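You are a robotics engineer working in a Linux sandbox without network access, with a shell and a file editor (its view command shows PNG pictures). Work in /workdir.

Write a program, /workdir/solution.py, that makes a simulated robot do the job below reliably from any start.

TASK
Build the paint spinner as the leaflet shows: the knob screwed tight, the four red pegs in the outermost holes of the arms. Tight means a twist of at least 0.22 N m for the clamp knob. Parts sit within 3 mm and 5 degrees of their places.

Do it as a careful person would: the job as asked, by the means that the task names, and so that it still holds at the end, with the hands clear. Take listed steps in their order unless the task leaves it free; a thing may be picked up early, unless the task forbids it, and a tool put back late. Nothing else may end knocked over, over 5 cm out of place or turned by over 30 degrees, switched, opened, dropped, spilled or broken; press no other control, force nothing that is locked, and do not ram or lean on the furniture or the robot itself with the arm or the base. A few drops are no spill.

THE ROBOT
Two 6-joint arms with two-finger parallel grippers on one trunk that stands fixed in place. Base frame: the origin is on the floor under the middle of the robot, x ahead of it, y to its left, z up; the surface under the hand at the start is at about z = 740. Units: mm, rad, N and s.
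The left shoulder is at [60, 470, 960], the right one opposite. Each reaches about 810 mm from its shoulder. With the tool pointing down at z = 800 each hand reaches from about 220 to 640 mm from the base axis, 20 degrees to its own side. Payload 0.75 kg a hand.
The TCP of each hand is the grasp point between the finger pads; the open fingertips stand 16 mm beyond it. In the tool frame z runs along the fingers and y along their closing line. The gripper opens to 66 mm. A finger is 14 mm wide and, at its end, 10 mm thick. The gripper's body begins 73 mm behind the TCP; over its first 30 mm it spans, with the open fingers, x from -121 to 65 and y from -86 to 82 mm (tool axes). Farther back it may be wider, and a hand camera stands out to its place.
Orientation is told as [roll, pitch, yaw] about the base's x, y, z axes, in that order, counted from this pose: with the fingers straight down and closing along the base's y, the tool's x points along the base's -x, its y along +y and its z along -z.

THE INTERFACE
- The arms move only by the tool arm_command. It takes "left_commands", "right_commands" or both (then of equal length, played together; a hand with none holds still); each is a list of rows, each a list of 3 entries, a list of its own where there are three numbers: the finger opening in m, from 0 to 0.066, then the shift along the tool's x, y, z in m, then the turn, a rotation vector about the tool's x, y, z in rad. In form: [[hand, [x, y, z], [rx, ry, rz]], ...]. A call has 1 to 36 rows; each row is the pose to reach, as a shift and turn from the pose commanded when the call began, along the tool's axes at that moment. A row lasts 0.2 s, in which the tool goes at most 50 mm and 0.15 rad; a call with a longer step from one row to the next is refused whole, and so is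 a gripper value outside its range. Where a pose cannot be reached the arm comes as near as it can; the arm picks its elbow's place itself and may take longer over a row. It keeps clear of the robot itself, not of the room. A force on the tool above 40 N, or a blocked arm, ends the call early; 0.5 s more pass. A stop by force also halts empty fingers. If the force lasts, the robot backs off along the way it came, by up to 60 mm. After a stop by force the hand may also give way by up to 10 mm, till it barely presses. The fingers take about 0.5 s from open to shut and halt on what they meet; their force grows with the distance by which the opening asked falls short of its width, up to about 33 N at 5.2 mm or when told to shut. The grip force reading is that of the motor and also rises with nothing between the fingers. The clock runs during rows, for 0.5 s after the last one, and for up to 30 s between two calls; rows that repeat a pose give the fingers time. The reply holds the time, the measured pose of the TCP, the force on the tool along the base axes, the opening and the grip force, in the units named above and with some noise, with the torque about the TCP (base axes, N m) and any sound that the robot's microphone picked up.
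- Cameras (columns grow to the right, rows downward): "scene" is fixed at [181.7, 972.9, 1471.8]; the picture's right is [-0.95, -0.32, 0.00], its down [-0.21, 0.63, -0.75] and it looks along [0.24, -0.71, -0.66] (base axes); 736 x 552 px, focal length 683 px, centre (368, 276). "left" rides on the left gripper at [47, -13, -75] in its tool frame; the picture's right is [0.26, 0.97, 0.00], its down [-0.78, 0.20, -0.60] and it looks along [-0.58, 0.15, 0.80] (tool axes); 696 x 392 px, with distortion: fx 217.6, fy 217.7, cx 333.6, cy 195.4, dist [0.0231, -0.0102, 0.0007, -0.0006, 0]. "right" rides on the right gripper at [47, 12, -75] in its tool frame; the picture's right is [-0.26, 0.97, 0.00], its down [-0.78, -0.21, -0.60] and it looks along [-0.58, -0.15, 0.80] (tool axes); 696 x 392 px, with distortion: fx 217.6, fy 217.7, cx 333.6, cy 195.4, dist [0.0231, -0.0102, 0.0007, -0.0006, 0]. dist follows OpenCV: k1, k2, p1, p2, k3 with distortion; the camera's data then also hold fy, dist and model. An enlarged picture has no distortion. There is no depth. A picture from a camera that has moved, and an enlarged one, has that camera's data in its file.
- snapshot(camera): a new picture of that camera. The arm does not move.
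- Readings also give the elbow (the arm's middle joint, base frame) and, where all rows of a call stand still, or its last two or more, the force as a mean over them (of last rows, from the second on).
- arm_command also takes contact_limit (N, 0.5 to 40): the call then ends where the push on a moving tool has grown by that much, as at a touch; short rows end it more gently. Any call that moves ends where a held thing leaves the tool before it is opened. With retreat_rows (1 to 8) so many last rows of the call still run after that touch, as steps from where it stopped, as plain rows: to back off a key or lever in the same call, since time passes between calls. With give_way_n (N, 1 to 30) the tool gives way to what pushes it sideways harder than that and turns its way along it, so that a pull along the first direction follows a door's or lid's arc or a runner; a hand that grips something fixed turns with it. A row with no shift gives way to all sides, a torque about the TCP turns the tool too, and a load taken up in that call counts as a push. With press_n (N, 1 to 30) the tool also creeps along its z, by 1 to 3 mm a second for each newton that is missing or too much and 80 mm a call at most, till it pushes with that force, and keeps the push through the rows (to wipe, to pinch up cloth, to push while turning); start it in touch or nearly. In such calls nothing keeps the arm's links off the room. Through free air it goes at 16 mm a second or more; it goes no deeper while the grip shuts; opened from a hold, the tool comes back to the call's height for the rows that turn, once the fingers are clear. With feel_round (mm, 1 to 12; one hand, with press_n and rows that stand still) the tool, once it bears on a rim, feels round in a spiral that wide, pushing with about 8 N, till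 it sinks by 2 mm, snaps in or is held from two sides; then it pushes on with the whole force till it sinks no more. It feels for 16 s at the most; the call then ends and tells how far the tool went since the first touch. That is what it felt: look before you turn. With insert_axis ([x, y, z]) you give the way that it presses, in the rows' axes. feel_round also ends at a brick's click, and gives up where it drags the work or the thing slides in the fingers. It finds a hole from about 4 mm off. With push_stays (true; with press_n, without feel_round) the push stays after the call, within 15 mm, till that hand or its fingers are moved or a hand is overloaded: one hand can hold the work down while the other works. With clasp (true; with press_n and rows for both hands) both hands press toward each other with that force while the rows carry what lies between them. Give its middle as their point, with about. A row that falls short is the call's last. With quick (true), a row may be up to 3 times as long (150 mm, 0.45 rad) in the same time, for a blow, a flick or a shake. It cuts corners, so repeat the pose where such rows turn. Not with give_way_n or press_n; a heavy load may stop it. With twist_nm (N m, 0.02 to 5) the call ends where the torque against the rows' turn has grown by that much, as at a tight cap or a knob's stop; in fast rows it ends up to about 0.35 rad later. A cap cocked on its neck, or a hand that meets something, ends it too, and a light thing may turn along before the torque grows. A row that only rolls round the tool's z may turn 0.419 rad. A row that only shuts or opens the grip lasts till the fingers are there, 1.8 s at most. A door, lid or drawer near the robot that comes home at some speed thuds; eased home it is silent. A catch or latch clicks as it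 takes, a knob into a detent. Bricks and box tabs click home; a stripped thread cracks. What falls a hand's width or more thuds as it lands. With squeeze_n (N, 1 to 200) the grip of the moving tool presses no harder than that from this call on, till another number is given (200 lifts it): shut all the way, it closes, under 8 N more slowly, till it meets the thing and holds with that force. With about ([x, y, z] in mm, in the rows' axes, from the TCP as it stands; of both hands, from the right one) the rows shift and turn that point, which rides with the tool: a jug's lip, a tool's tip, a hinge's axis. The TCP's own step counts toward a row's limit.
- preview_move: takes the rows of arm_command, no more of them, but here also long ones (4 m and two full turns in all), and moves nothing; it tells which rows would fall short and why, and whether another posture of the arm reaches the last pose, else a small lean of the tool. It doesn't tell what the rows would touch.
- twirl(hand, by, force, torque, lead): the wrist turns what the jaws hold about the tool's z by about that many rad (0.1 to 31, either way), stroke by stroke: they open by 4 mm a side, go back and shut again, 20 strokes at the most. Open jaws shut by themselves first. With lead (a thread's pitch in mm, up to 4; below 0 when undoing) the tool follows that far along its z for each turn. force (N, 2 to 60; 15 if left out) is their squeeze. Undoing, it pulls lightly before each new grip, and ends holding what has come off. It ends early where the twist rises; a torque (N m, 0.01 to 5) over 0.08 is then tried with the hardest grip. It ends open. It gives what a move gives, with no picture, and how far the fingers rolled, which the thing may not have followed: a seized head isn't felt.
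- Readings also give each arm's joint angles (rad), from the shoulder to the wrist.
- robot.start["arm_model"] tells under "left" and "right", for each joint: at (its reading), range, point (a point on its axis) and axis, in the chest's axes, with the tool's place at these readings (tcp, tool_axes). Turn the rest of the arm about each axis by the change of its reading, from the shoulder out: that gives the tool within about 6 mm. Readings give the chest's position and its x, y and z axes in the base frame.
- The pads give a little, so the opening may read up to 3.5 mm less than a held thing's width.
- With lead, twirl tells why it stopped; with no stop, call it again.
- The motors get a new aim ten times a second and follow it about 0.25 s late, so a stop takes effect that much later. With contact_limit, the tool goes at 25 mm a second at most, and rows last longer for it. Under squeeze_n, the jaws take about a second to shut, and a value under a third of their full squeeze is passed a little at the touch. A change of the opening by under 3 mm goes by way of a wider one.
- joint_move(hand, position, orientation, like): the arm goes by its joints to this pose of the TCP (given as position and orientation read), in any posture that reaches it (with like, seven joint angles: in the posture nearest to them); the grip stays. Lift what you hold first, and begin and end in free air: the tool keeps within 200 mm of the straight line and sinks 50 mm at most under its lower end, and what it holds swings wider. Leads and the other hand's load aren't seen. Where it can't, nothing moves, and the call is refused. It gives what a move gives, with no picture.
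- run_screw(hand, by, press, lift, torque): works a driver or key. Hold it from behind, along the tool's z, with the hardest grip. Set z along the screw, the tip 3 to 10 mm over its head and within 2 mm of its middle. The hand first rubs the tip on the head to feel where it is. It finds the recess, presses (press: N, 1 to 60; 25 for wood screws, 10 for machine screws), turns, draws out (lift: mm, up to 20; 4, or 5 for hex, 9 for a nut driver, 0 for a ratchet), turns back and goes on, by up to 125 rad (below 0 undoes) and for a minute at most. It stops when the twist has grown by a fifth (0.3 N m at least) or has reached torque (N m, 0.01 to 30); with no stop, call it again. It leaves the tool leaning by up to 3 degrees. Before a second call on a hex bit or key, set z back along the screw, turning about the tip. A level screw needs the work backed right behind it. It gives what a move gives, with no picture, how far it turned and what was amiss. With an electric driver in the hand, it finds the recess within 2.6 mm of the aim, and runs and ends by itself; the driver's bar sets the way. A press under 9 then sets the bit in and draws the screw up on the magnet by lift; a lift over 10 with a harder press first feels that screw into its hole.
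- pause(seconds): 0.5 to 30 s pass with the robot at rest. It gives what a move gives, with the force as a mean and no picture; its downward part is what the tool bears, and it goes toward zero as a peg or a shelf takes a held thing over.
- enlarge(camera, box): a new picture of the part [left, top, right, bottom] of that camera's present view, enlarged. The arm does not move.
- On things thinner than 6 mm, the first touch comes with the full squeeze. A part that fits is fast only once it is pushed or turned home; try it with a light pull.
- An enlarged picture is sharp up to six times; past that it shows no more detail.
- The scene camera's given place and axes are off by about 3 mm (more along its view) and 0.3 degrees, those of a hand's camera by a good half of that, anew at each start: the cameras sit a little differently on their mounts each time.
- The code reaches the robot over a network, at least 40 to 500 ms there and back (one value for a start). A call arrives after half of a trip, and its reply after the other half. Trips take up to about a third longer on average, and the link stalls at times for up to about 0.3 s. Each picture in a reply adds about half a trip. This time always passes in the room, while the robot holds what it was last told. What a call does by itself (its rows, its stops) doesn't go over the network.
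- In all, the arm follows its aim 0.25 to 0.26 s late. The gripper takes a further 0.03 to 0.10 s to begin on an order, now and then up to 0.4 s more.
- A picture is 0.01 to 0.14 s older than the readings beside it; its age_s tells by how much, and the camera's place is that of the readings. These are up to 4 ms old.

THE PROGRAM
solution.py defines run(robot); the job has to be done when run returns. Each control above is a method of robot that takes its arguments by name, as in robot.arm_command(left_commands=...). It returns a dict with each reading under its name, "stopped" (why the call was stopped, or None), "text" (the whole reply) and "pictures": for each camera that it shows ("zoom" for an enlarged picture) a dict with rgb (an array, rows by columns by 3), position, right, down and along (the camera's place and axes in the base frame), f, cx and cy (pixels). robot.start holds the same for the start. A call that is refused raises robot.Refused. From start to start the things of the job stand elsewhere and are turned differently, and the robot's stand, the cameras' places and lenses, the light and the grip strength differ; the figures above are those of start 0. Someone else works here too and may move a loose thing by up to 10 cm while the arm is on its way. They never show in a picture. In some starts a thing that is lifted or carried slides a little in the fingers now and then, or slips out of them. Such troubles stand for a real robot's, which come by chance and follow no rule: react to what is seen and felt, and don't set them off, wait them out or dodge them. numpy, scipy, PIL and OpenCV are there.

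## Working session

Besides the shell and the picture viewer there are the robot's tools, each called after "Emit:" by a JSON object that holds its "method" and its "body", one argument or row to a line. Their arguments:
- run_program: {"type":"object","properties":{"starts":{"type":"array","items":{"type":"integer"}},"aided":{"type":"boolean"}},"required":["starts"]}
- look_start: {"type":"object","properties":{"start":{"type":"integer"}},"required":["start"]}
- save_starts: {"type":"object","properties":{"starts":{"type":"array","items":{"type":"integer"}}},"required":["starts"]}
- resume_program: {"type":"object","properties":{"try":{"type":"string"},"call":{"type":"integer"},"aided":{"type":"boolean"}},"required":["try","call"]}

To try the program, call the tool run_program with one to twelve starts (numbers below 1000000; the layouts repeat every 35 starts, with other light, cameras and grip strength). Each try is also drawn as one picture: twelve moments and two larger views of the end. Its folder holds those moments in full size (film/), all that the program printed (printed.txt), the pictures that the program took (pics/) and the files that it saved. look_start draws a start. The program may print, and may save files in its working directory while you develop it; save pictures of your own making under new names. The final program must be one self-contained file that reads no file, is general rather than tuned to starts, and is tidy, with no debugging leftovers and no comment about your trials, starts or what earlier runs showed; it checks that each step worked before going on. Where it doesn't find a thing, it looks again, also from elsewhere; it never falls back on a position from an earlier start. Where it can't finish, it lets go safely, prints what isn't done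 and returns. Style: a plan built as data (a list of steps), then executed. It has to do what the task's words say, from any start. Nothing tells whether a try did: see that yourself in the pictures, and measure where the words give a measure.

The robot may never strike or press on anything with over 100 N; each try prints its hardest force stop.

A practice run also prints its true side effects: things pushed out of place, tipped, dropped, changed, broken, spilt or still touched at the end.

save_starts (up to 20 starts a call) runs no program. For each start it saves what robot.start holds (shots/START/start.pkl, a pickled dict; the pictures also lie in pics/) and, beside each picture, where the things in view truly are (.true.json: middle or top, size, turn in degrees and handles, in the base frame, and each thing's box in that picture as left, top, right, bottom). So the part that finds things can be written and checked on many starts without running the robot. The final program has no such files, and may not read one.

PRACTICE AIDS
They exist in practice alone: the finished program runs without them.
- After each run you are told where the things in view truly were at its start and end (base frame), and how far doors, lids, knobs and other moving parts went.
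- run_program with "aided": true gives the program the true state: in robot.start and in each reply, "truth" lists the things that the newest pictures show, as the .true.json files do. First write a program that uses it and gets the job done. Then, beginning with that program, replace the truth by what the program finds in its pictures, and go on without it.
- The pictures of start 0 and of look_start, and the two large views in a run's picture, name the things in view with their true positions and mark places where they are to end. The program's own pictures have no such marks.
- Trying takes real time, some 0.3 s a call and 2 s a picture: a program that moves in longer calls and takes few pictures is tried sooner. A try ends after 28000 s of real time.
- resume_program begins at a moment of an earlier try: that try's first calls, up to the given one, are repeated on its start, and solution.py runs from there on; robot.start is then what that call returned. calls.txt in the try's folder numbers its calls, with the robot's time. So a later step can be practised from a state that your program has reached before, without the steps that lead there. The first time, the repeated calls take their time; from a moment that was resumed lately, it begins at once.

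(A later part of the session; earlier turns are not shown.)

```bash
cd /workdir && wc -l src/*.py && cat build.py
```

```text
  109 src/a_geometry.py
  188 src/b_arm.py
   91 src/c_view.py
  104 src/e_shapes.py
  131 src/f_parts.py
   96 src/g_fit.py
  117 src/h_calibration.py
   76 src/i_search.py
  190 src/j_planner.py
  200 src/k_bench.py
  272 src/l_hands.py
  284 src/m_builder.py
 1858 total
#!/usr/bin/env python3
"""build.py [dev files...]: concatenates src/*.py (+ dev files) into solution.py; also writes dev/sol.py (src only) for imports"""
import sys,glob
s=''.join(open(f).read() for f in sorted(glob.glob('/workdir/src/*.py')))
open('/workdir/dev/sol.py','w').write(s)
open('/workdir/solution.py','w').write(s+''.join('\n'+open(f).read() for f in sys.argv[1:]))
compile(open('/workdir/solution.py').read(),'solution.py','exec')
```

```bash
cd /workdir && cat src/a_geometry.py src/b_arm.py src/c_view.py
```

```text
"""Builds the paint spinner: foot, bowl, bearing, hub, two arms, knob and four pegs.

The hands first calibrate their joints and cameras from pictures of the bench.  Every part is
then found by fitting its edges, measured again in the fingers and checked after it is set.
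Lengths are in mm, angles in rad; a pose is a 4 x 4 matrix.
"""
import contextlib
import copy
import dataclasses
import functools
import itertools

import cv2
import numpy as np
from scipy.spatial import ConvexHull
from scipy.spatial.transform import Rotation

BOARD_Z = 746.0
TABLE_Z = 740.0
UP = np.array([0.0, 0.0, 1.0])
FINGERS_DOWN = np.diag([-1.0, 1.0, -1.0])


class Trouble(Exception):
    """A step did not work out."""


# ---------------------------------------------------------------- geometry

def pose(R=np.eye(3), p=(0, 0, 0)):
    T = np.eye(4)
    T[:3, :3], T[:3, 3] = R, p
    return T


def inv(T):
    return pose(T[:3, :3].T, -T[:3, :3].T @ T[:3, 3])


def apply(T, points):
    return np.asarray(points, float) @ T[:3, :3].T + T[:3, 3]


def rot(vector):
    return cv2.Rodrigues(np.array(vector, float))[0]


def rotvec(R):
    return Rotation.from_matrix(R[:3, :3]).as_rotvec()


def rot_y(a):
    c, s = np.cos(a), np.sin(a)
    return np.array([[c, 0, s], [0, 1, 0], [-s, 0, c]])


def rot_z(a):
    c, s = np.cos(a), np.sin(a)
    return np.array([[c, -s, 0], [s, c, 0], [0, 0, 1]])


def norm(v):
    return float(np.linalg.norm(v))


def unit(v):
    return np.asarray(v, float) / (norm(v) + 1e-12)


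def wrap(a, period=2 * np.pi):
    return (a + period / 2) % period - period / 2


def heading(v):
    return float(np.arctan2(v[1], v[0]))


def angle(a, b):
    return float(np.arccos(np.clip(unit(a) @ unit(b), -1, 1)))


def swing(a, b):
    """The smallest rotation that takes direction a to direction b."""
    return rot(unit(np.cross(a, b)) * angle(a, b))


def shifted(T, d):
    return pose(T[:3, :3], T[:3, 3] + d)


def nudged(T, x):
    """T after a small shift x[:3] and turn x[3:] in its own axes."""
    return T @ pose(rot(x[3:6]), x[:3])


def upright(x, y, z, yaw=0.0):
    return pose(rot_z(yaw), (x, y, z))


def turned_like(T, grip, like, period):
    """T @ grip, with T first turned about its own z (freely, or by whole periods) to come nearest to like."""
    M = T[:3, :3].T @ like[:3, :3] @ grip[:3, :3].T
    yaw = np.arctan2(M[1, 0] - M[0, 1], M[0, 0] + M[1, 1])
    return T @ pose(rot_z(yaw - wrap(yaw, period) if period else yaw)) @ grip


def tool_pose(p, yaw=0.0, lean=0.0):
    """Fingers down, then leaning so that they point ahead along the heading yaw."""
    return pose(rot_z(yaw) @ rot_y(-lean) @ FINGERS_DOWN, p)


# ---------------------------------------------------------------- arms

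SHOULDER = {"left": np.array([60.0, 470, 960]), "right": np.array([60.0, -470, 960])}
ELBOW = np.array([59.55, 0, 300])
FOREARM = 300.0
HAND = 199.7
JOINT_LOW = np.array([-3.0, -1.75, 0.36, -1.5, 0.2, -2.8])
JOINT_HIGH = np.array([3.0, 1.2, 3.0, 1.5, 2.1, 2.8])
BODY_EDGE = np.array([150.0, 860.0])  # x and z of the upper front edge of the robot's own frame
LAG_GAIN = np.array([0.5, 0.6, 0.45, 0.45, 0.35, 0.35])
WIDE_OPEN = 66.0


def forward(side, q):
    R = rot_z(q[0]) @ rot_y(q[1])
    p = SHOULDER[side] + R @ ELBOW
    R = R @ rot_y(q[2])
    p = p + R[:, 2] * FOREARM
    R = R @ rot_z(q[3]) @ rot_y(q[4]) @ rot_z(q[5])
    return pose(R, p + R[:, 2] * HAND)


def inverse(side, T, least_bend=0.0):
    """Joint angles for a tool pose, elbow up; out of reach, the elbow comes out straight."""
    wrist = T[:3, 3] - HAND * T[:3, 2] - SHOULDER[side]
    upper, kink = norm(ELBOW), np.arctan2(ELBOW[0], ELBOW[2])
    bend = np.arccos(np.clip((wrist @ wrist - upper ** 2 - FOREARM ** 2) / (2 * upper * FOREARM), -1, np.cos(least_bend)))
    lift = (np.arctan2(np.hypot(wrist[0], wrist[1]), wrist[2])
            - np.arctan2(FOREARM * np.sin(bend), upper + FOREARM * np.cos(bend)))
    M = (rot_z(heading(wrist)) @ rot_y(lift + bend)).T @ T[:3, :3]
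    return np.array([heading(wrist), lift - kink, bend + kink, np.arctan2(M[1, 2], M[0, 2]),
                     np.arccos(np.clip(M[2, 2], -1, 1)), np.arctan2(M[2, 1], -M[2, 0])])


def weight_levers(q):
    """How far out the weight hangs from each joint, roughly and from a middle posture, in m."""
    hand = 0.1 * np.sin(q[1] + q[2] + q[4])
    fore = 0.2 * np.sin(q[1] + q[2]) + hand / 2
    return np.array([0, 0.25 * np.sin(q[1] + 0.2) + fore - 0.3, fore - 0.2, 0.1 * np.sin(q[3]), hand, 0])


def usual_lag(q, way):
    """By how much the joints trail their command, from weight and friction, when moving that way."""
    levers = weight_levers(q)
    sag = np.array([0, 7.0, 3.5, 0, 0, 0]) + np.array([0, 45, 68, 0, 136, 0]) * levers
    friction = np.array([1.5, 17.5 + 40 * levers[1], 4.5, 1.5, 3.0, 3.0])
    return (way * friction - sag) / 1000


def read_pose(reply, side):
    R = Rotation.from_euler("xyz", reply[side + "_orientation"]).as_matrix() @ FINGERS_DOWN
    return pose(R, reply[side + "_position"])


class Arm:
    """One arm, moved in true poses: joint offsets, sag and friction are made up for."""

    def __init__(self, robot, side):
        self.robot, self.side = robot, side
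        self.sign = 1 if side == "left" else -1
        self.offsets = np.zeros(6)
        self.flex = np.zeros(6)
        self.given_mount = inv(read_pose(robot.start, side)) @ camera_pose(robot.start["pictures"][side])
        self.mount = self.given_mount
        self.opening = WIDE_OPEN
        self.partner = None
        self.read(robot.start)
        self.take_up()
        self.extra_lag = np.zeros((2, 6))

    def read(self, reply):
        self.q = inverse(self.side, read_pose(reply, self.side))
        self.width = reply[self.side + "_opening"]
        self.force = np.array(reply.get(self.side + "_mean force", reply[self.side + "_contact_force"]))
        self.stopped = reply["stopped"]
        self.reply = reply

    def pose_at(self, q):
        return forward(self.side, q + self.offsets + self.flex * weight_levers(q))

    @property
    def T(self):
        return self.pose_at(self.q)

    def joints(self, T):
        q = inverse(self.side, T, 0.12) - self.offsets
        return q - self.flex * weight_levers(q)

    def strain(self, T):
        """How awkward a tool pose is, by the stretch of the elbow and the twist of the wrist; inf out of reach."""
        q = self.joints(T)
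        if np.any(q < JOINT_LOW) or np.any(q > JOINT_HIGH):
            return np.inf
        if T[0, 3] < 400:
            points = apply(forward(self.side, q), hand_shape(self.sign, WIDE_OPEN).skin[::5])
            if np.hypot(*np.maximum(points[:, ::2] - BODY_EDGE, 0).T).min() < 27:
                return np.inf
        return (max(0.0, 0.8 - q[2]) / 0.25) ** 2 + (q[3] / 1.5) ** 2 + (q[5] / 3.2) ** 4

    def send(self, rows, **options):
        self.read(self.robot.arm_command(**{self.side + "_commands": rows}, **options))
        self.command = self.command @ pose(rot(rows[-1][2]), 1000 * np.array(rows[-1][1]))
        self.partner.read(self.reply)
        if self.stopped:
            self.take_up()
            self.partner.take_up()
        elif "out of reach" in self.reply["text"]:
            wanted, self.command = self.command, forward(self.side, self.q + usual_lag(self.q, 0))
            if norm(wanted[:3, 3] - self.command[:3, 3]) > 25:
                raise Trouble(f"the {self.side} hand falls short of its aim")

    def take_up(self):
        """Notes that the robot has made the measured pose the commanded one."""
        self.command = forward(self.side, self.q)

    def resync(self):
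        """In free air: commands the present pose outright, so that the command is known exactly."""
        T = forward(self.side, self.q + usual_lag(self.q, 0))
        with contextlib.suppress(self.robot.Refused):
            self.read(self.robot.joint_move(
                hand=self.side, position=list(T[:3, 3]), like=list(self.reply[self.side + "_joint angles"]),
                orientation=list(Rotation.from_matrix(T[:3, :3] @ FINGERS_DOWN).as_euler("xyz"))))
            self.command = forward(self.side, self.q) if self.stopped else T
            self.extra_lag[:] = 0

    def aim(self, joint_rows):
        """Commands these joint angles, a row each."""
        for part in np.array_split(joint_rows, -(-len(joint_rows) // 36)):
            moves = [inv(self.command) @ forward(self.side, q) for q in part]
            self.send([[self.opening / 1000, list(D[:3, 3] / 1000), list(rotvec(D))] for D in moves])
            if self.stopped:
                raise Trouble(f"the {self.side} hand was stopped: {self.stopped}")

    def relax(self):
        """Aims at the middle of the joints' play, so that the tool neither presses nor creeps off."""
        self.aim([self.q + usual_lag(self.q, 0) + self.extra_lag.mean(0)] * 2)

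    def follow(self, path, free=True):
        """Runs along true poses, a row each.  In free air it learns how the joints trail."""
        start = q = self.q
        aims, way = [inverse(self.side, self.command)], np.zeros(6)
        lag = aims[0] - q
        for T in path:
            step = self.joints(T) - q
            q = q + step
            way = np.clip(way + step / 0.002, -1, 1)
            wanted = usual_lag(q, np.sign(step)) + np.where(step > 0, *self.extra_lag)
            lag = lag + (wanted - lag) * np.minimum(abs(step) / 0.002, 1)
            D = inv(forward(self.side, aims[-1])) @ forward(self.side, q + lag)
            aims += list(np.linspace(aims[-1], q + lag, 2 + int(max(norm(D[:3, 3]) / 45, norm(rotvec(D)) / 0.13)))[1:])
        self.aim(aims[1:] + aims[-1:])
        if abs(self.q - start).max() > 0.3:
            self.extra_lag *= 0.5
        elif free:
            learnt = LAG_GAIN * np.clip(q - self.q, -0.012, 0.012)
            self.extra_lag += [learnt * np.clip(way, 0.25, 1), learnt * np.clip(-way, 0.25, 1)]

    def line(self, start, goal, speed):
        """Poses on the straight way from start to goal, eased at both ends; speed is in mm a row."""
        q0, q1 = inverse(self.side, start), inverse(self.side, goal)
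        turn = max(norm(rotvec(inv(start) @ goal)), abs(q1[5] - q0[5]))
        rows = max(norm(goal[:3, 3] - start[:3, 3]) / speed, turn / min(0.12, speed * 0.006))
        count = int(np.ceil(rows)) + (2 if rows > 2 else 0) or 1
        pace = np.minimum(np.minimum(np.arange(1, count + 1), np.arange(count, 0, -1)), 3.0)
        path = []
        for s in np.cumsum(pace) / pace.sum():
            R = start[:3, :3] @ rot(rotvec(inv(start) @ goal) * s)
            if turn > 1.5:
                R = forward(self.side, q0 + s * (q1 - q0))[:3, :3]
            path.append(pose(R, start[:3, 3] + s * (goal[:3, 3] - start[:3, 3])))
        return path

    def move(self, goal, speed=30.0, free=True):
        self.follow(self.line(self.T, goal, speed), free)

    def settle(self, goal, within=0.7, tries=5, speed=8.0):
        """Moves to goal and corrects till the readings agree with it."""
        for _ in range(tries):
            self.move(goal, speed)
            if norm(self.T[:3, 3] - goal[:3, 3]) < within:
                break

    def fingers(self, opening, **options):
        self.opening = float(np.clip(opening, 0, WIDE_OPEN))
        self.send([[self.opening / 1000, [0, 0, 0], [0, 0, 0]]] * 2, **options)
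        return self.width


# ---------------------------------------------------------------- pictures

# Cross-sections of a finger in tool axes: z, its two x, and its two faces (y from the pad outward).
FINGER = np.array([(16, -0.9, 8.9, -0.3, 1.6), (-38, -19.5, 20.2, 4.6, 23.1), (-44, -22, 26, 4.6, 25),
                   (-54, -25, 28, 5.3, 26), (-58, -22, 22, 5.5, 26), (-73, -19, 19, 6, 28)])
PAD = np.array([3.5, 0, 12.5])


def camera_pose(picture):
    u, _, v = np.linalg.svd(np.array([picture["right"], picture["down"], picture["along"]]).T)
    return pose(u @ v, picture["position"])


def sample(image, pixels):
    return cv2.remap(image, pixels.astype(np.float32), None, cv2.INTER_LINEAR, borderMode=cv2.BORDER_REPLICATE)


def grain(image, faint=5.0):
    """At each pixel the direction across the edge there, doubled, as a complex number; near 0 without an edge."""
    gx, gy = (cv2.Sobel(image, cv2.CV_32F, k, 1 - k, scale=1 / 8) for k in (1, 0))
    xx, xy, yy = (cv2.transform(a * b, np.ones((1, 3))) for a, b in ((gx, gx), (gx, gy), (gy, gy)))
    return np.dstack([xx - yy, 2 * xy]) / (xx + yy + faint ** 2)[..., None]


def likeness(rgb, brightness, colour):
    """How like a colour each pixel is, from 0 to 1.  A colour is log red/green, log green/blue
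    and the log brightness over that of the whole picture."""
    r, g, b = np.moveaxis(np.log(rgb.astype(np.float32) + 8), -1, 0)
    chroma = ((r - g - colour[0]) ** 2 + (g - b - colour[1]) ** 2) / (0.08 + 0.2 * norm(colour[:2])) ** 2
    return np.exp(-0.5 * (chroma + (((r + g + b) / 3 - np.log(brightness + 8) - colour[2]) / 0.35) ** 2))


class View:
    """A picture from a hand's camera, placed by that arm's calibration."""

    def __init__(self, picture, arm):
        self.arm = arm
        self.rgb = picture["rgb"]
        self.size = np.array(self.rgb.shape[1::-1])
        self.focal = np.float32([picture["f"], picture.get("fy", picture["f"])])
        self.centre = np.float32([picture["cx"], picture["cy"]]) - 0.5
        self.dist = np.float32(picture.get("dist", np.zeros(5)))
        self.q = inverse(arm.side, camera_pose(picture) @ inv(arm.given_mount))
        self.width = arm.width
        self.screens = []
        self.place()
        self.brightness = np.median(self.rgb[self.room > 3][::7].mean(1))

    def place(self):
        self.tool = self.arm.pose_at(self.q)
        self.T = self.tool @ self.arm.mount
        self.eye = self.T[:3, 3]
        free = np.pad(np.ones(self.size[::-1] - 4, np.uint8), 2)
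        for sign, k in itertools.product((-1, 1), range(len(FINGER) - 1)):
            corners = [(x, sign * (self.width / 2 + y), cut[0]) for cut in FINGER[k:k + 2] for x in cut[1:3] for y in cut[3:]]
            outline = cv2.convexHull(self.project(apply(self.tool, corners)).round().astype(np.int32))
            cv2.fillConvexPoly(free, outline, 0)
        self.room = cv2.distanceTransform(free, cv2.DIST_L2, 3)

    def unmasked(self):
        """The same view with nothing in the way of what lies in the picture."""
        view = copy.copy(self)
        view.room, view.screens = np.full_like(self.room, 99), []
        return view

    def project(self, points):
        T = self.T.astype(points.dtype)
        x, y, z = np.tensordot(T[:3, :3], points - T[:3, 3], (0, -1))
        x, y = x / np.maximum(z, 1e-2), y / np.maximum(z, 1e-2)
        if self.dist.any():
            k1, k2, p1, p2 = self.dist[:4]
            x, y = np.clip(x, -4, 4), np.clip(y, -4, 4)
            r2 = np.minimum(x * x + y * y, 4)
            radial = 1 + r2 * (k1 + k2 * r2) + 2 * (p2 * x + p1 * y)
            x, y = x * radial + p2 * r2, y * radial + p1 * r2
        return np.clip(np.stack([x * self.focal[0] + self.centre[0], y * self.focal[1] + self.centre[1]], -1), -3e4, 3e4)

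    def shows(self, points, margin=2.0):
        """Whether each point lies in the picture, at least margin pixels from its border and the fingers."""
        x, y = np.moveaxis(self.project(points).round().astype(np.int32), -1, 0)
        room = self.room[np.clip(y, 0, self.size[1] - 1), np.clip(x, 0, self.size[0] - 1)]
        return (room > margin) & (points @ self.T[:3, 2] > 15 + self.eye @ self.T[:3, 2])

    def distance(self, points):
        return np.sqrt((points - self.eye.astype(points.dtype)) ** 2 @ np.ones(3, points.dtype))

    def scale(self, point):
        """Pixels to the mm at this point."""
        return self.focal[0] / max((point - self.eye) @ self.T[:3, 2], 30)
```

```bash
cd /workdir && cat src/e_shapes.py src/f_parts.py src/g_fit.py
```

```text
# ---------------------------------------------------------------- shapes

def slab_span(start, step, low, high):
    """The stretch of t in which start + t * step lies between low and high."""
    step = np.where(abs(step) < 1e-9, 1e-9, step)
    a, b = (low - start) / step, (high - start) / step
    return np.minimum(a, b), np.maximum(a, b)


def circle_span(start, step, radius):
    """The stretch of t in which start + t * step lies in a circle round the origin."""
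    a, b = (step * step).sum(1) + 1e-12, (start * step).sum(1)
    root = np.sqrt(np.maximum(b * b - a * ((start * start).sum(1) - radius ** 2), 0))
    return (-b - root) / a, (-b + root) / a


def circle(x, y, z, radius, spacing):
    """Points on a level circle, and its direction at each."""
    a = np.linspace(0, 2 * np.pi, max(10, int(2 * np.pi * radius / spacing)), endpoint=False)
    return np.c_[x + radius * np.cos(a), y + radius * np.sin(a), z + 0 * a], np.c_[-np.sin(a), np.cos(a), 0 * a]


def segment(a, b, spacing):
    """Points on a line, and its direction at each."""
    a, b = np.array(a, float), np.array(b, float)
    count = max(1, int(norm(b - a) / spacing))
    return a + (np.arange(count)[:, None] + 0.5) / count * (b - a), np.tile(unit(b - a), (count, 1))


def steps(low, high, spacing):
    return np.linspace(low, high, int(np.ceil((high - low) / spacing)) + 1)


class Shape:
    """A solid of boxes (low, high) and rounds (z0, z1, radius, bore) about its z, with the edges
    that pictures show of it: rings (x, y, z, radius), flanks of cones (z0, z1, r0, r1) and lines."""

    def __init__(self, boxes=(), rounds=(), rings=(), flanks=(), lines=(), spacing=5.0):
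        self.boxes = [np.sort(np.array(box, float), axis=0) for box in boxes]
        self.rounds, self.rings, self.flanks, self.lines = rounds, rings, flanks, lines
        skin = [np.array(line, float) for line in lines]
        for low, high in self.boxes:
            grid = np.array(list(itertools.product(*(steps(a, b, spacing) for a, b in zip(low, high)))))
            skin.append(grid[(np.isclose(grid, low) | np.isclose(grid, high)).any(1)])
        for z0, z1, radius, _ in rounds:
            skin += [circle(0, 0, z, radius, spacing)[0] for z in steps(z0, z1, spacing)]
        self.skin = np.vstack(skin)
        self.size = np.linalg.norm(self.skin, axis=1).max()
        self.radius = np.linalg.norm(self.skin[:, :2], axis=1).max()

    def distance(self, points):
        """How far each point is from the solid; below zero inside it."""
        radial = np.hypot(points[:, 0], points[:, 1])
        beyond = [np.maximum(low - points, points - high) for low, high in self.boxes]
        beyond += [np.c_[np.maximum(radial - radius, bore - radial if bore else -np.inf),
                         np.maximum(z0 - points[:, 2], points[:, 2] - z1)] for z0, z1, radius, bore in self.rounds]
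        return np.min([np.linalg.norm(np.maximum(d, 0), axis=1) + np.minimum(d.max(1), 0) for d in beyond], axis=0)

    def hides(self, points, eye, margin):
        """Whether the solid, grown by margin, stands between each point and the eye."""
        step, hidden = eye - points, np.zeros(len(points), bool)
        for low, high in self.boxes:
            enter, leave = slab_span(points, step, low - margin, high + margin)
            hidden |= np.minimum(leave.min(1), 1) > np.maximum(enter.max(1), 0)
        for z0, z1, radius, bore in self.rounds:
            a, b = slab_span(points[:, 2], step[:, 2], z0 - margin, z1 + margin)
            c, d = circle_span(points[:, :2], step[:, :2], radius + margin)
            enter, leave = np.maximum(np.maximum(a, c), 0), np.minimum(np.minimum(b, d), 1)
            c, d = circle_span(points[:, :2], step[:, :2], max(bore - margin, 0) if bore else 0)
            hidden |= (leave > enter) & ((enter < c) | (leave > d))
        return hidden

    def edges(self, eye, spacing):
        """Points on the edges that face the eye, and the edge's direction at each."""
        parts = [circle(*ring, spacing) for ring in self.rings] + [segment(a, b, spacing) for a, b in self.lines]
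        for z0, z1, r0, r1 in self.flanks:
            graze = (r0 + (r1 - r0) * (eye[2] - z0) / (z1 - z0)) / max(norm(eye[:2]), 1e-6)
            for sign in (-1, 1) if abs(graze) < 0.95 else ():
                out = rot_z(heading(eye) + sign * np.arccos(graze))[:, 0]
                parts.append(segment(r0 * out + z0 * UP, r1 * out + z1 * UP, spacing))
        points, directions = (np.vstack(part) for part in zip(*parts))
        seen = ~self.hides(points, eye, -0.3)
        return points[seen], directions[seen]


@functools.lru_cache(maxsize=None)
def hand_shape(sign, opening):
    """The hand in its tool axes: rail, camera, motor, rear bracket, wrist, and the fingers in slices."""
    boxes = [((-35, -86, -103), (33, 86, -73)), ((22, -28 * sign, -97), (66, 4 * sign, -71)),
             ((-42, -32, -140), (25, 32, -73)), ((-121, -32, -140), (-40, 32, -96)), ((-40, -40, -235), (40, 40, -140))]
    cuts = (16, 9, 1, -8, -18, -28, -38, -54, -73)
    for way, (end, root) in itertools.product((-1, 1), zip(cuts, cuts[1:])):
        x0, x1, _, outer = (np.interp(-max(root, -54), -FINGER[:, 0], FINGER[:, k]) for k in (1, 2, 3, 4))
        inner = np.interp(-end, -FINGER[:, 0], FINGER[:, 3])
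        boxes.append(((x0, way * (opening / 2 + inner), root), (x1, way * (opening / 2 + outer + 2), end)))
    return Shape(boxes, spacing=12.0)


def plan_gap(points, cloud):
    """How far each point lies outside the outline of a cloud of points, seen from above."""
    sides = ConvexHull(cloud[:, :2]).equations
    return (points[..., :2] @ sides[:, :2].T + sides[:, 2]).max(-1)


# ---------------------------------------------------------------- the parts

def square(x0, y0, x1, y1, z):
    corners = [(x0, y0, z), (x1, y0, z), (x1, y1, z), (x0, y1, z)]
    return list(zip(corners, corners[1:] + corners[:1]))


def bar_shape(length, width, height, holes, notch_up=False):
    x, y = length / 2, width / 2
    rings = [(at, 0, height / 2 if notch_up and at == 0 else height, 4.27) for at in holes]
    if notch_up:
        boxes = [((-x, -y, 0), (x, y, height / 2))] + [((s * 10.5, -y, 0), (s * x, y, height)) for s in (-1, 1)]
        top = square(-x, -y, -10.5, y, height) + square(10.5, -y, x, y, height)
    else:
        boxes, top = [((-x, -y, 0), (x, y, height))], square(-x, -y, x, y, height)
    return Shape(boxes, rings=rings, lines=top + square(-x, -y, x, y, 0))


LUGS = [(a * 14.1, b * 14.1) for a in (-1, 1) for b in (-1, 1)]
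ARM_HOLES = (-92, -58, 0, 58, 92)
SHAPES = {
    "board": Shape([((-180, -450, -6), (180, 450, 0))], lines=square(-180, -450, 180, 450, 0), spacing=100),
    "leaflet": Shape([((0, -210, -30), (328, 210, 0))], lines=square(0, -210, 328, 210, 0), spacing=100),
    "holder": bar_shape(200, 36, 14, (-75, -25, 25, 75)),
    "foot": Shape(rounds=[(0, 19, 64.7, 0), (19, 34.6, 19.9, 0), (34, 36, 18, 0), (36, 59.7, 5.8, 0), (59, 62, 4.3, 0)],
                  rings=[(0, 0, z, r) for z, r in ((0.5, 64.7), (19, 64.7), (34.6, 19.9), (36, 18), (59.7, 5.8), (62, 4.3))],
                  flanks=[(36, 59.7, 5.85, 5.85)], spacing=10),
    "spindle": Shape(rounds=[(36, 59.7, 5.8, 0), (59, 62, 4.3, 0)], flanks=[(36, 59.7, 5.85, 5.85)],
                     rings=[(0, 0, 59.7, 5.8), (0, 0, 62, 4.3)]),
    "bowl": Shape(rounds=[(0, 3, 125, 20.4), (0, 84, 125, 122), (0, 12, 24.3, 20.4)], spacing=14,
                  rings=[(0, 0, 84, 125), (0, 0, 84, 122), (0, 0, 12, 20.4), (0, 0, 12, 24.3)]),
    "collar": Shape(rounds=[(0, 12, 24.3, 20.4)], rings=[(0, 0, 12, 20.4), (0, 0, 12, 24.3)]),
    "bearing": Shape(rounds=[(0, 9.6, 16, 6.15)],
                     rings=[(0, 0, z, r) for z, r in ((10, 6.05), (9.6, 8.98), (9.6, 13.03), (10, 15.7), (0.4, 15.75))]),
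    "hub": Shape([((x - 3.3, y - 3.3, 30), (x + 3.3, y + 3.3, 37)) for x, y in LUGS], [(0, 30, 24, 0), (30, 52, 4, 0)],
                 rings=[(0, 0, 0, 23.8), (0, 0, 30, 23.65), (0, 0, 53, 3.05)], flanks=[(0, 30, 23.85, 23.85), (30, 52, 4, 4)],
                 lines=[line for x, y in LUGS for half, z in ((3.3, 37), (2.6, 39))
                        for line in square(x - half, y - half, x + half, y + half, z)]),
    "blue arm": bar_shape(210, 19.9, 12, ARM_HOLES, notch_up=True),
    "orange arm": bar_shape(210, 20.08, 12, ARM_HOLES),
    "knob": Shape(rounds=[(1, 15.7, 16.8, 0), (0, 18, 14.9, 0)], flanks=[(1.2, 15.7, 16.9, 16.9)],
                  rings=[(0, 0, 1.2, 16.8), (0, 0, 15.7, 16.8), (0, 0, 18, 14.9)]),
    "peg": Shape(rounds=[(0, 11, 3.75, 0), (11, 32.7, 8, 0), (32, 36, 6, 0), (36, 40, 3.5, 0)],
                 rings=[(0, 0, 11, 8), (0, 0, 32.7, 8), (0, 0, 40, 3.45)],
                 flanks=[(1, 11, 3.75, 3.75), (11, 32.7, 8, 8), (32.7, 39.3, 8, 4.3)]),
}


@dataclasses.dataclass
class Kind:
    """How a thing is recognised: its colour, the height of its telling slice and the turn after
    which it looks the same (0 if it is round)."""
    colour: tuple
    level: float
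    period: float = 0.0


KINDS = {
    "board": Kind((0.12, 0.17, -0.04), -0.2, np.pi),
    "holder": Kind((0.16, 0.3, 0.18), 13.5, np.pi),
    "foot": Kind((-0.02, -0.03, -0.55), 18.5),
    "bowl": Kind((0, 0.03, 0.3), 83.5),
    "bearing": Kind((0.6, 0.17, -0.3), 9.5),
    "hub": Kind((0, 0.01, 0.3), 29.5, np.pi / 2),
    "blue arm": Kind((-0.43, -0.5, -0.3), 11.5, np.pi),
    "orange arm": Kind((0.63, 0.8, -0.3), 11.5, np.pi),
    "knob": Kind((0, 0, -0.88), 15),
    "peg": Kind((1.17, 0.04, -0.72), 25),
}


ROLLERS = ("bearing", "hub", "knob", "peg")


def on_its_side(name):
    """The pose of a round part that has fallen over, from the spot on the floor under its middle."""
    shape = SHAPES[name]
    return pose(rot_y(np.pi / 2), (-shape.skin[:, 2].mean(), 0, shape.radius))


@dataclasses.dataclass
class Hold:
    """How a part is gripped: its width between the fingers, the height of the pads over its
    bottom, and their places across it and, for a bar, along it."""
    width: float
    height: float
    across: float = 0.0
    along: tuple = (0.0,)


BAR_HOLD = Hold(20, 5.5, along=(-80, -55, -30, 30, 55, 80))
HOLDS = {"foot": Hold(40, 28), "bowl": Hold(3, 57.5, across=122), "bearing": Hold(32, 5.5), "hub": Hold(48, 19),
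         "blue arm": BAR_HOLD, "orange arm": BAR_HOLD, "knob": Hold(34, 8), "peg": Hold(16, 22.5)}


@dataclasses.dataclass(eq=False)
class Thing:
    """Something on the bench; loose if it may be moved about, lost if it has to be looked for."""
    name: str
    T: np.ndarray
    loose: bool = False
    lost: bool = False

    @property
    def shape(self):
        return SHAPES[self.name]

    @property
    def at(self):
        return self.T[:3, 3]

    @property
    def skin(self):
        return apply(self.T, self.shape.skin)

    @property
    def lying(self):
        return self.T[2, 2] < 0.6

    @property
    def on_bench(self):
        """Whether it stands on the board or the table."""
        return self.T[2, 2] > 0.93 and self.at[2] < BOARD_Z + 10

    def gap(self, points):
        """The least distance from the points to the thing, as far as they are near it."""
        local = (points - self.at) @ self.T[:3, :3]
        near = local[(local * local).sum(1) < (self.shape.size + 30) ** 2]
        return self.shape.distance(near).min() if len(near) else 30.0


# ---------------------------------------------------------------- fitting a shape to pictures

def outline(view, shape, T, others, spacing=4.0):
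    """The edge points of a shape that a view can show (its own axes), their pixels and their normals there."""
    scale = view.scale(T[:3, 3])
    points, along = shape.edges(apply(inv(T), view.eye), max(0.6, spacing / scale))
    places = apply(T, points)
    seen = view.shows(places, max(2.0, 0.7 * scale))
    for other, at in [*others, *view.screens]:
        seen &= ~other.hides(apply(inv(at), places), apply(inv(at), view.eye), 0.5)
    pixels = view.project(places[seen])
    step = view.project(places[seen] + 0.1 * along[seen] @ T[:3, :3].T) - pixels
    return points[seen], pixels, step[:, ::-1] * (1, -1) / (np.linalg.norm(step, axis=1, keepdims=True) + 1e-9)


def shrunk(view, factor):
    """The picture, smoothed and made smaller by a whole factor."""
    image = view.rgb[:view.size[1] // factor * factor, :view.size[0] // factor * factor].astype(np.float32)
    return cv2.GaussianBlur(cv2.resize(image, None, fx=1 / factor, fy=1 / factor, interpolation=cv2.INTER_AREA), (0, 0), 0.7)


def sweep(views, shape, T, reach, turn, pivot, others):
    """The turn about the pivot's z, up to turn, and the level shift, up to reach, that fit the pictures best."""
    scales = [view.scale(T[:3, 3]) for view in views]
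    pitch = max(1.0, 1.3 / max(scales), reach / 22)
    shifts = np.array(list(itertools.product(steps(-reach, reach, pitch), repeat=2)))
    factors = [max(1, int(scale * pitch / 1.5)) for scale in scales]
    grains = [cv2.GaussianBlur(grain(shrunk(v, k)), (0, 0), 1.0) for v, k in zip(views, factors)]
    best = (-np.inf, T, np.zeros(3))
    for yaw in steps(-turn, turn, 1.5 * pitch / shape.radius):
        turned, score, count = T @ pivot @ pose(rot_z(yaw)) @ inv(pivot), np.zeros(len(shifts)), 0
        for view, factor, field in zip(views, factors, grains):
            points, pixels, normals = outline(view, shape, turned, others, 3.0 * factor)
            if len(points):
                moves = np.array([view.project(apply(turned, points) + d) - pixels for d in np.eye(3)[:2]])
                found = sample(field, (pixels + np.tensordot(shifts, moves, 1) + 0.5) / factor - 0.5)
                score += found[..., 0] @ (normals[:, 0] ** 2 - normals[:, 1] ** 2) + found[..., 1] @ (2 * normals.prod(1))
                count += len(points)
        score = score / (count + 10) - 0.02 * (shifts ** 2).sum(1) / reach ** 2
        if score.max() > best[0]:
            best = (score.max(), turned, np.r_[shifts[score.argmax()], 0])
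    return best[1:]


def edge_offsets(image, pixels, normals, window):
    """How far along each normal the likeliest edge lies, and whether there is one."""
    along = np.arange(-window - 1, window + 1.01, 0.5)
    lines = pixels[:, None] + along[None, :, None] * normals[:, None]
    profile = sum(sample(image, lines + k * normals[:, None, ::-1] * (1, -1)) for k in (-1, 0, 1)) / 3
    slope = np.linalg.norm(profile[:, 2:] - profile[:, :-2], axis=2)
    before, here, after = slope[:, :-2], slope[:, 1:-1], slope[:, 2:]
    merit = (here >= before) * (here > after) * (here > 3.5) * np.minimum(here, 25) ** 0.7
    merit = merit * np.exp(-0.5 * (along[2:-2] / (0.6 * window)) ** 2)
    pick = np.arange(len(pixels)), merit.argmax(1)
    bend = np.minimum(before[pick] - 2 * here[pick] + after[pick], -1e-6)
    return along[2:-2][pick[1]] + 0.25 * (before[pick] - after[pick]) / bend, merit.max(1) > 0


def fit(views, shape, guess, spread, others=(), reach=4.0, turn=0.0, pivot=np.eye(4)):
    """Fits a shape's edges to the views; gives its pose and the share of the edges that were found.

    spread tells how far the guess may be off, along and about the axes of pivot, a pose on the shape.
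    All views but the last may be shifted a little as a whole, as a camera's place is not known exactly.
    """
    start, shift = sweep(views, shape, guess, reach, turn, pivot, others)
    T = shifted(start, shift)
    scales = [view.scale(T[:3, 3]) for view in views]
    play = [0.3 * scale + 0.002 * view.focal[0] for view, scale in zip(views[:-1], scales)] + [0.01]
    stiffness = 1 / np.r_[spread, np.repeat(play, 2)] ** 2
    slips, support = np.zeros((len(views), 2)), 0.0
    for window in (2.5, 1.8, 1.2, 0.8, 0.6, 0.6):
        off = inv(start @ pivot) @ T @ pivot
        H, g = np.diag(stiffness), -stiffness * np.r_[off[:3, 3], rotvec(off), slips.ravel()]
        near = []
        for k, (view, scale) in enumerate(zip(views, scales)):
            factor = max(1, int(window * scale / 4))
            points, pixels, normals = outline(view, shape, T, others)
            if len(points) < 6:
                continue
            width = max(window * scale / factor, 1.2 + window / 2)
            miss, found = edge_offsets(shrunk(view, factor), (pixels + slips[k] + 0.5) / factor - 0.5, normals, width)
            miss = miss * factor
            J = np.zeros((len(points), len(g)))
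            for j, x in enumerate(0.01 * np.eye(6)):
                J[:, j] = ((view.project(apply(nudged(T @ pivot, x) @ inv(pivot), points)) - pixels) * normals).sum(1) / 0.01
            J[:, 6 + 2 * k:8 + 2 * k] = normals
            weight = found / (1 + (miss / (0.4 * width * factor)) ** 2) / max(0.4, 0.15 * scale) ** 2 * min(1, 40 / len(points))
            H, g = H + J.T @ (weight[:, None] * J), g + J.T @ (weight * miss)
            near.append(found & (abs(miss) < max(0.8, 0.35 * scale)))
        if sum(map(len, near)) < 15:
            return guess, 0.0
        x = np.linalg.solve(H, g)
        T, slips, support = nudged(T @ pivot, x) @ inv(pivot), slips + x[6:].reshape(-1, 2), np.concatenate(near).mean()
    return T, support
```

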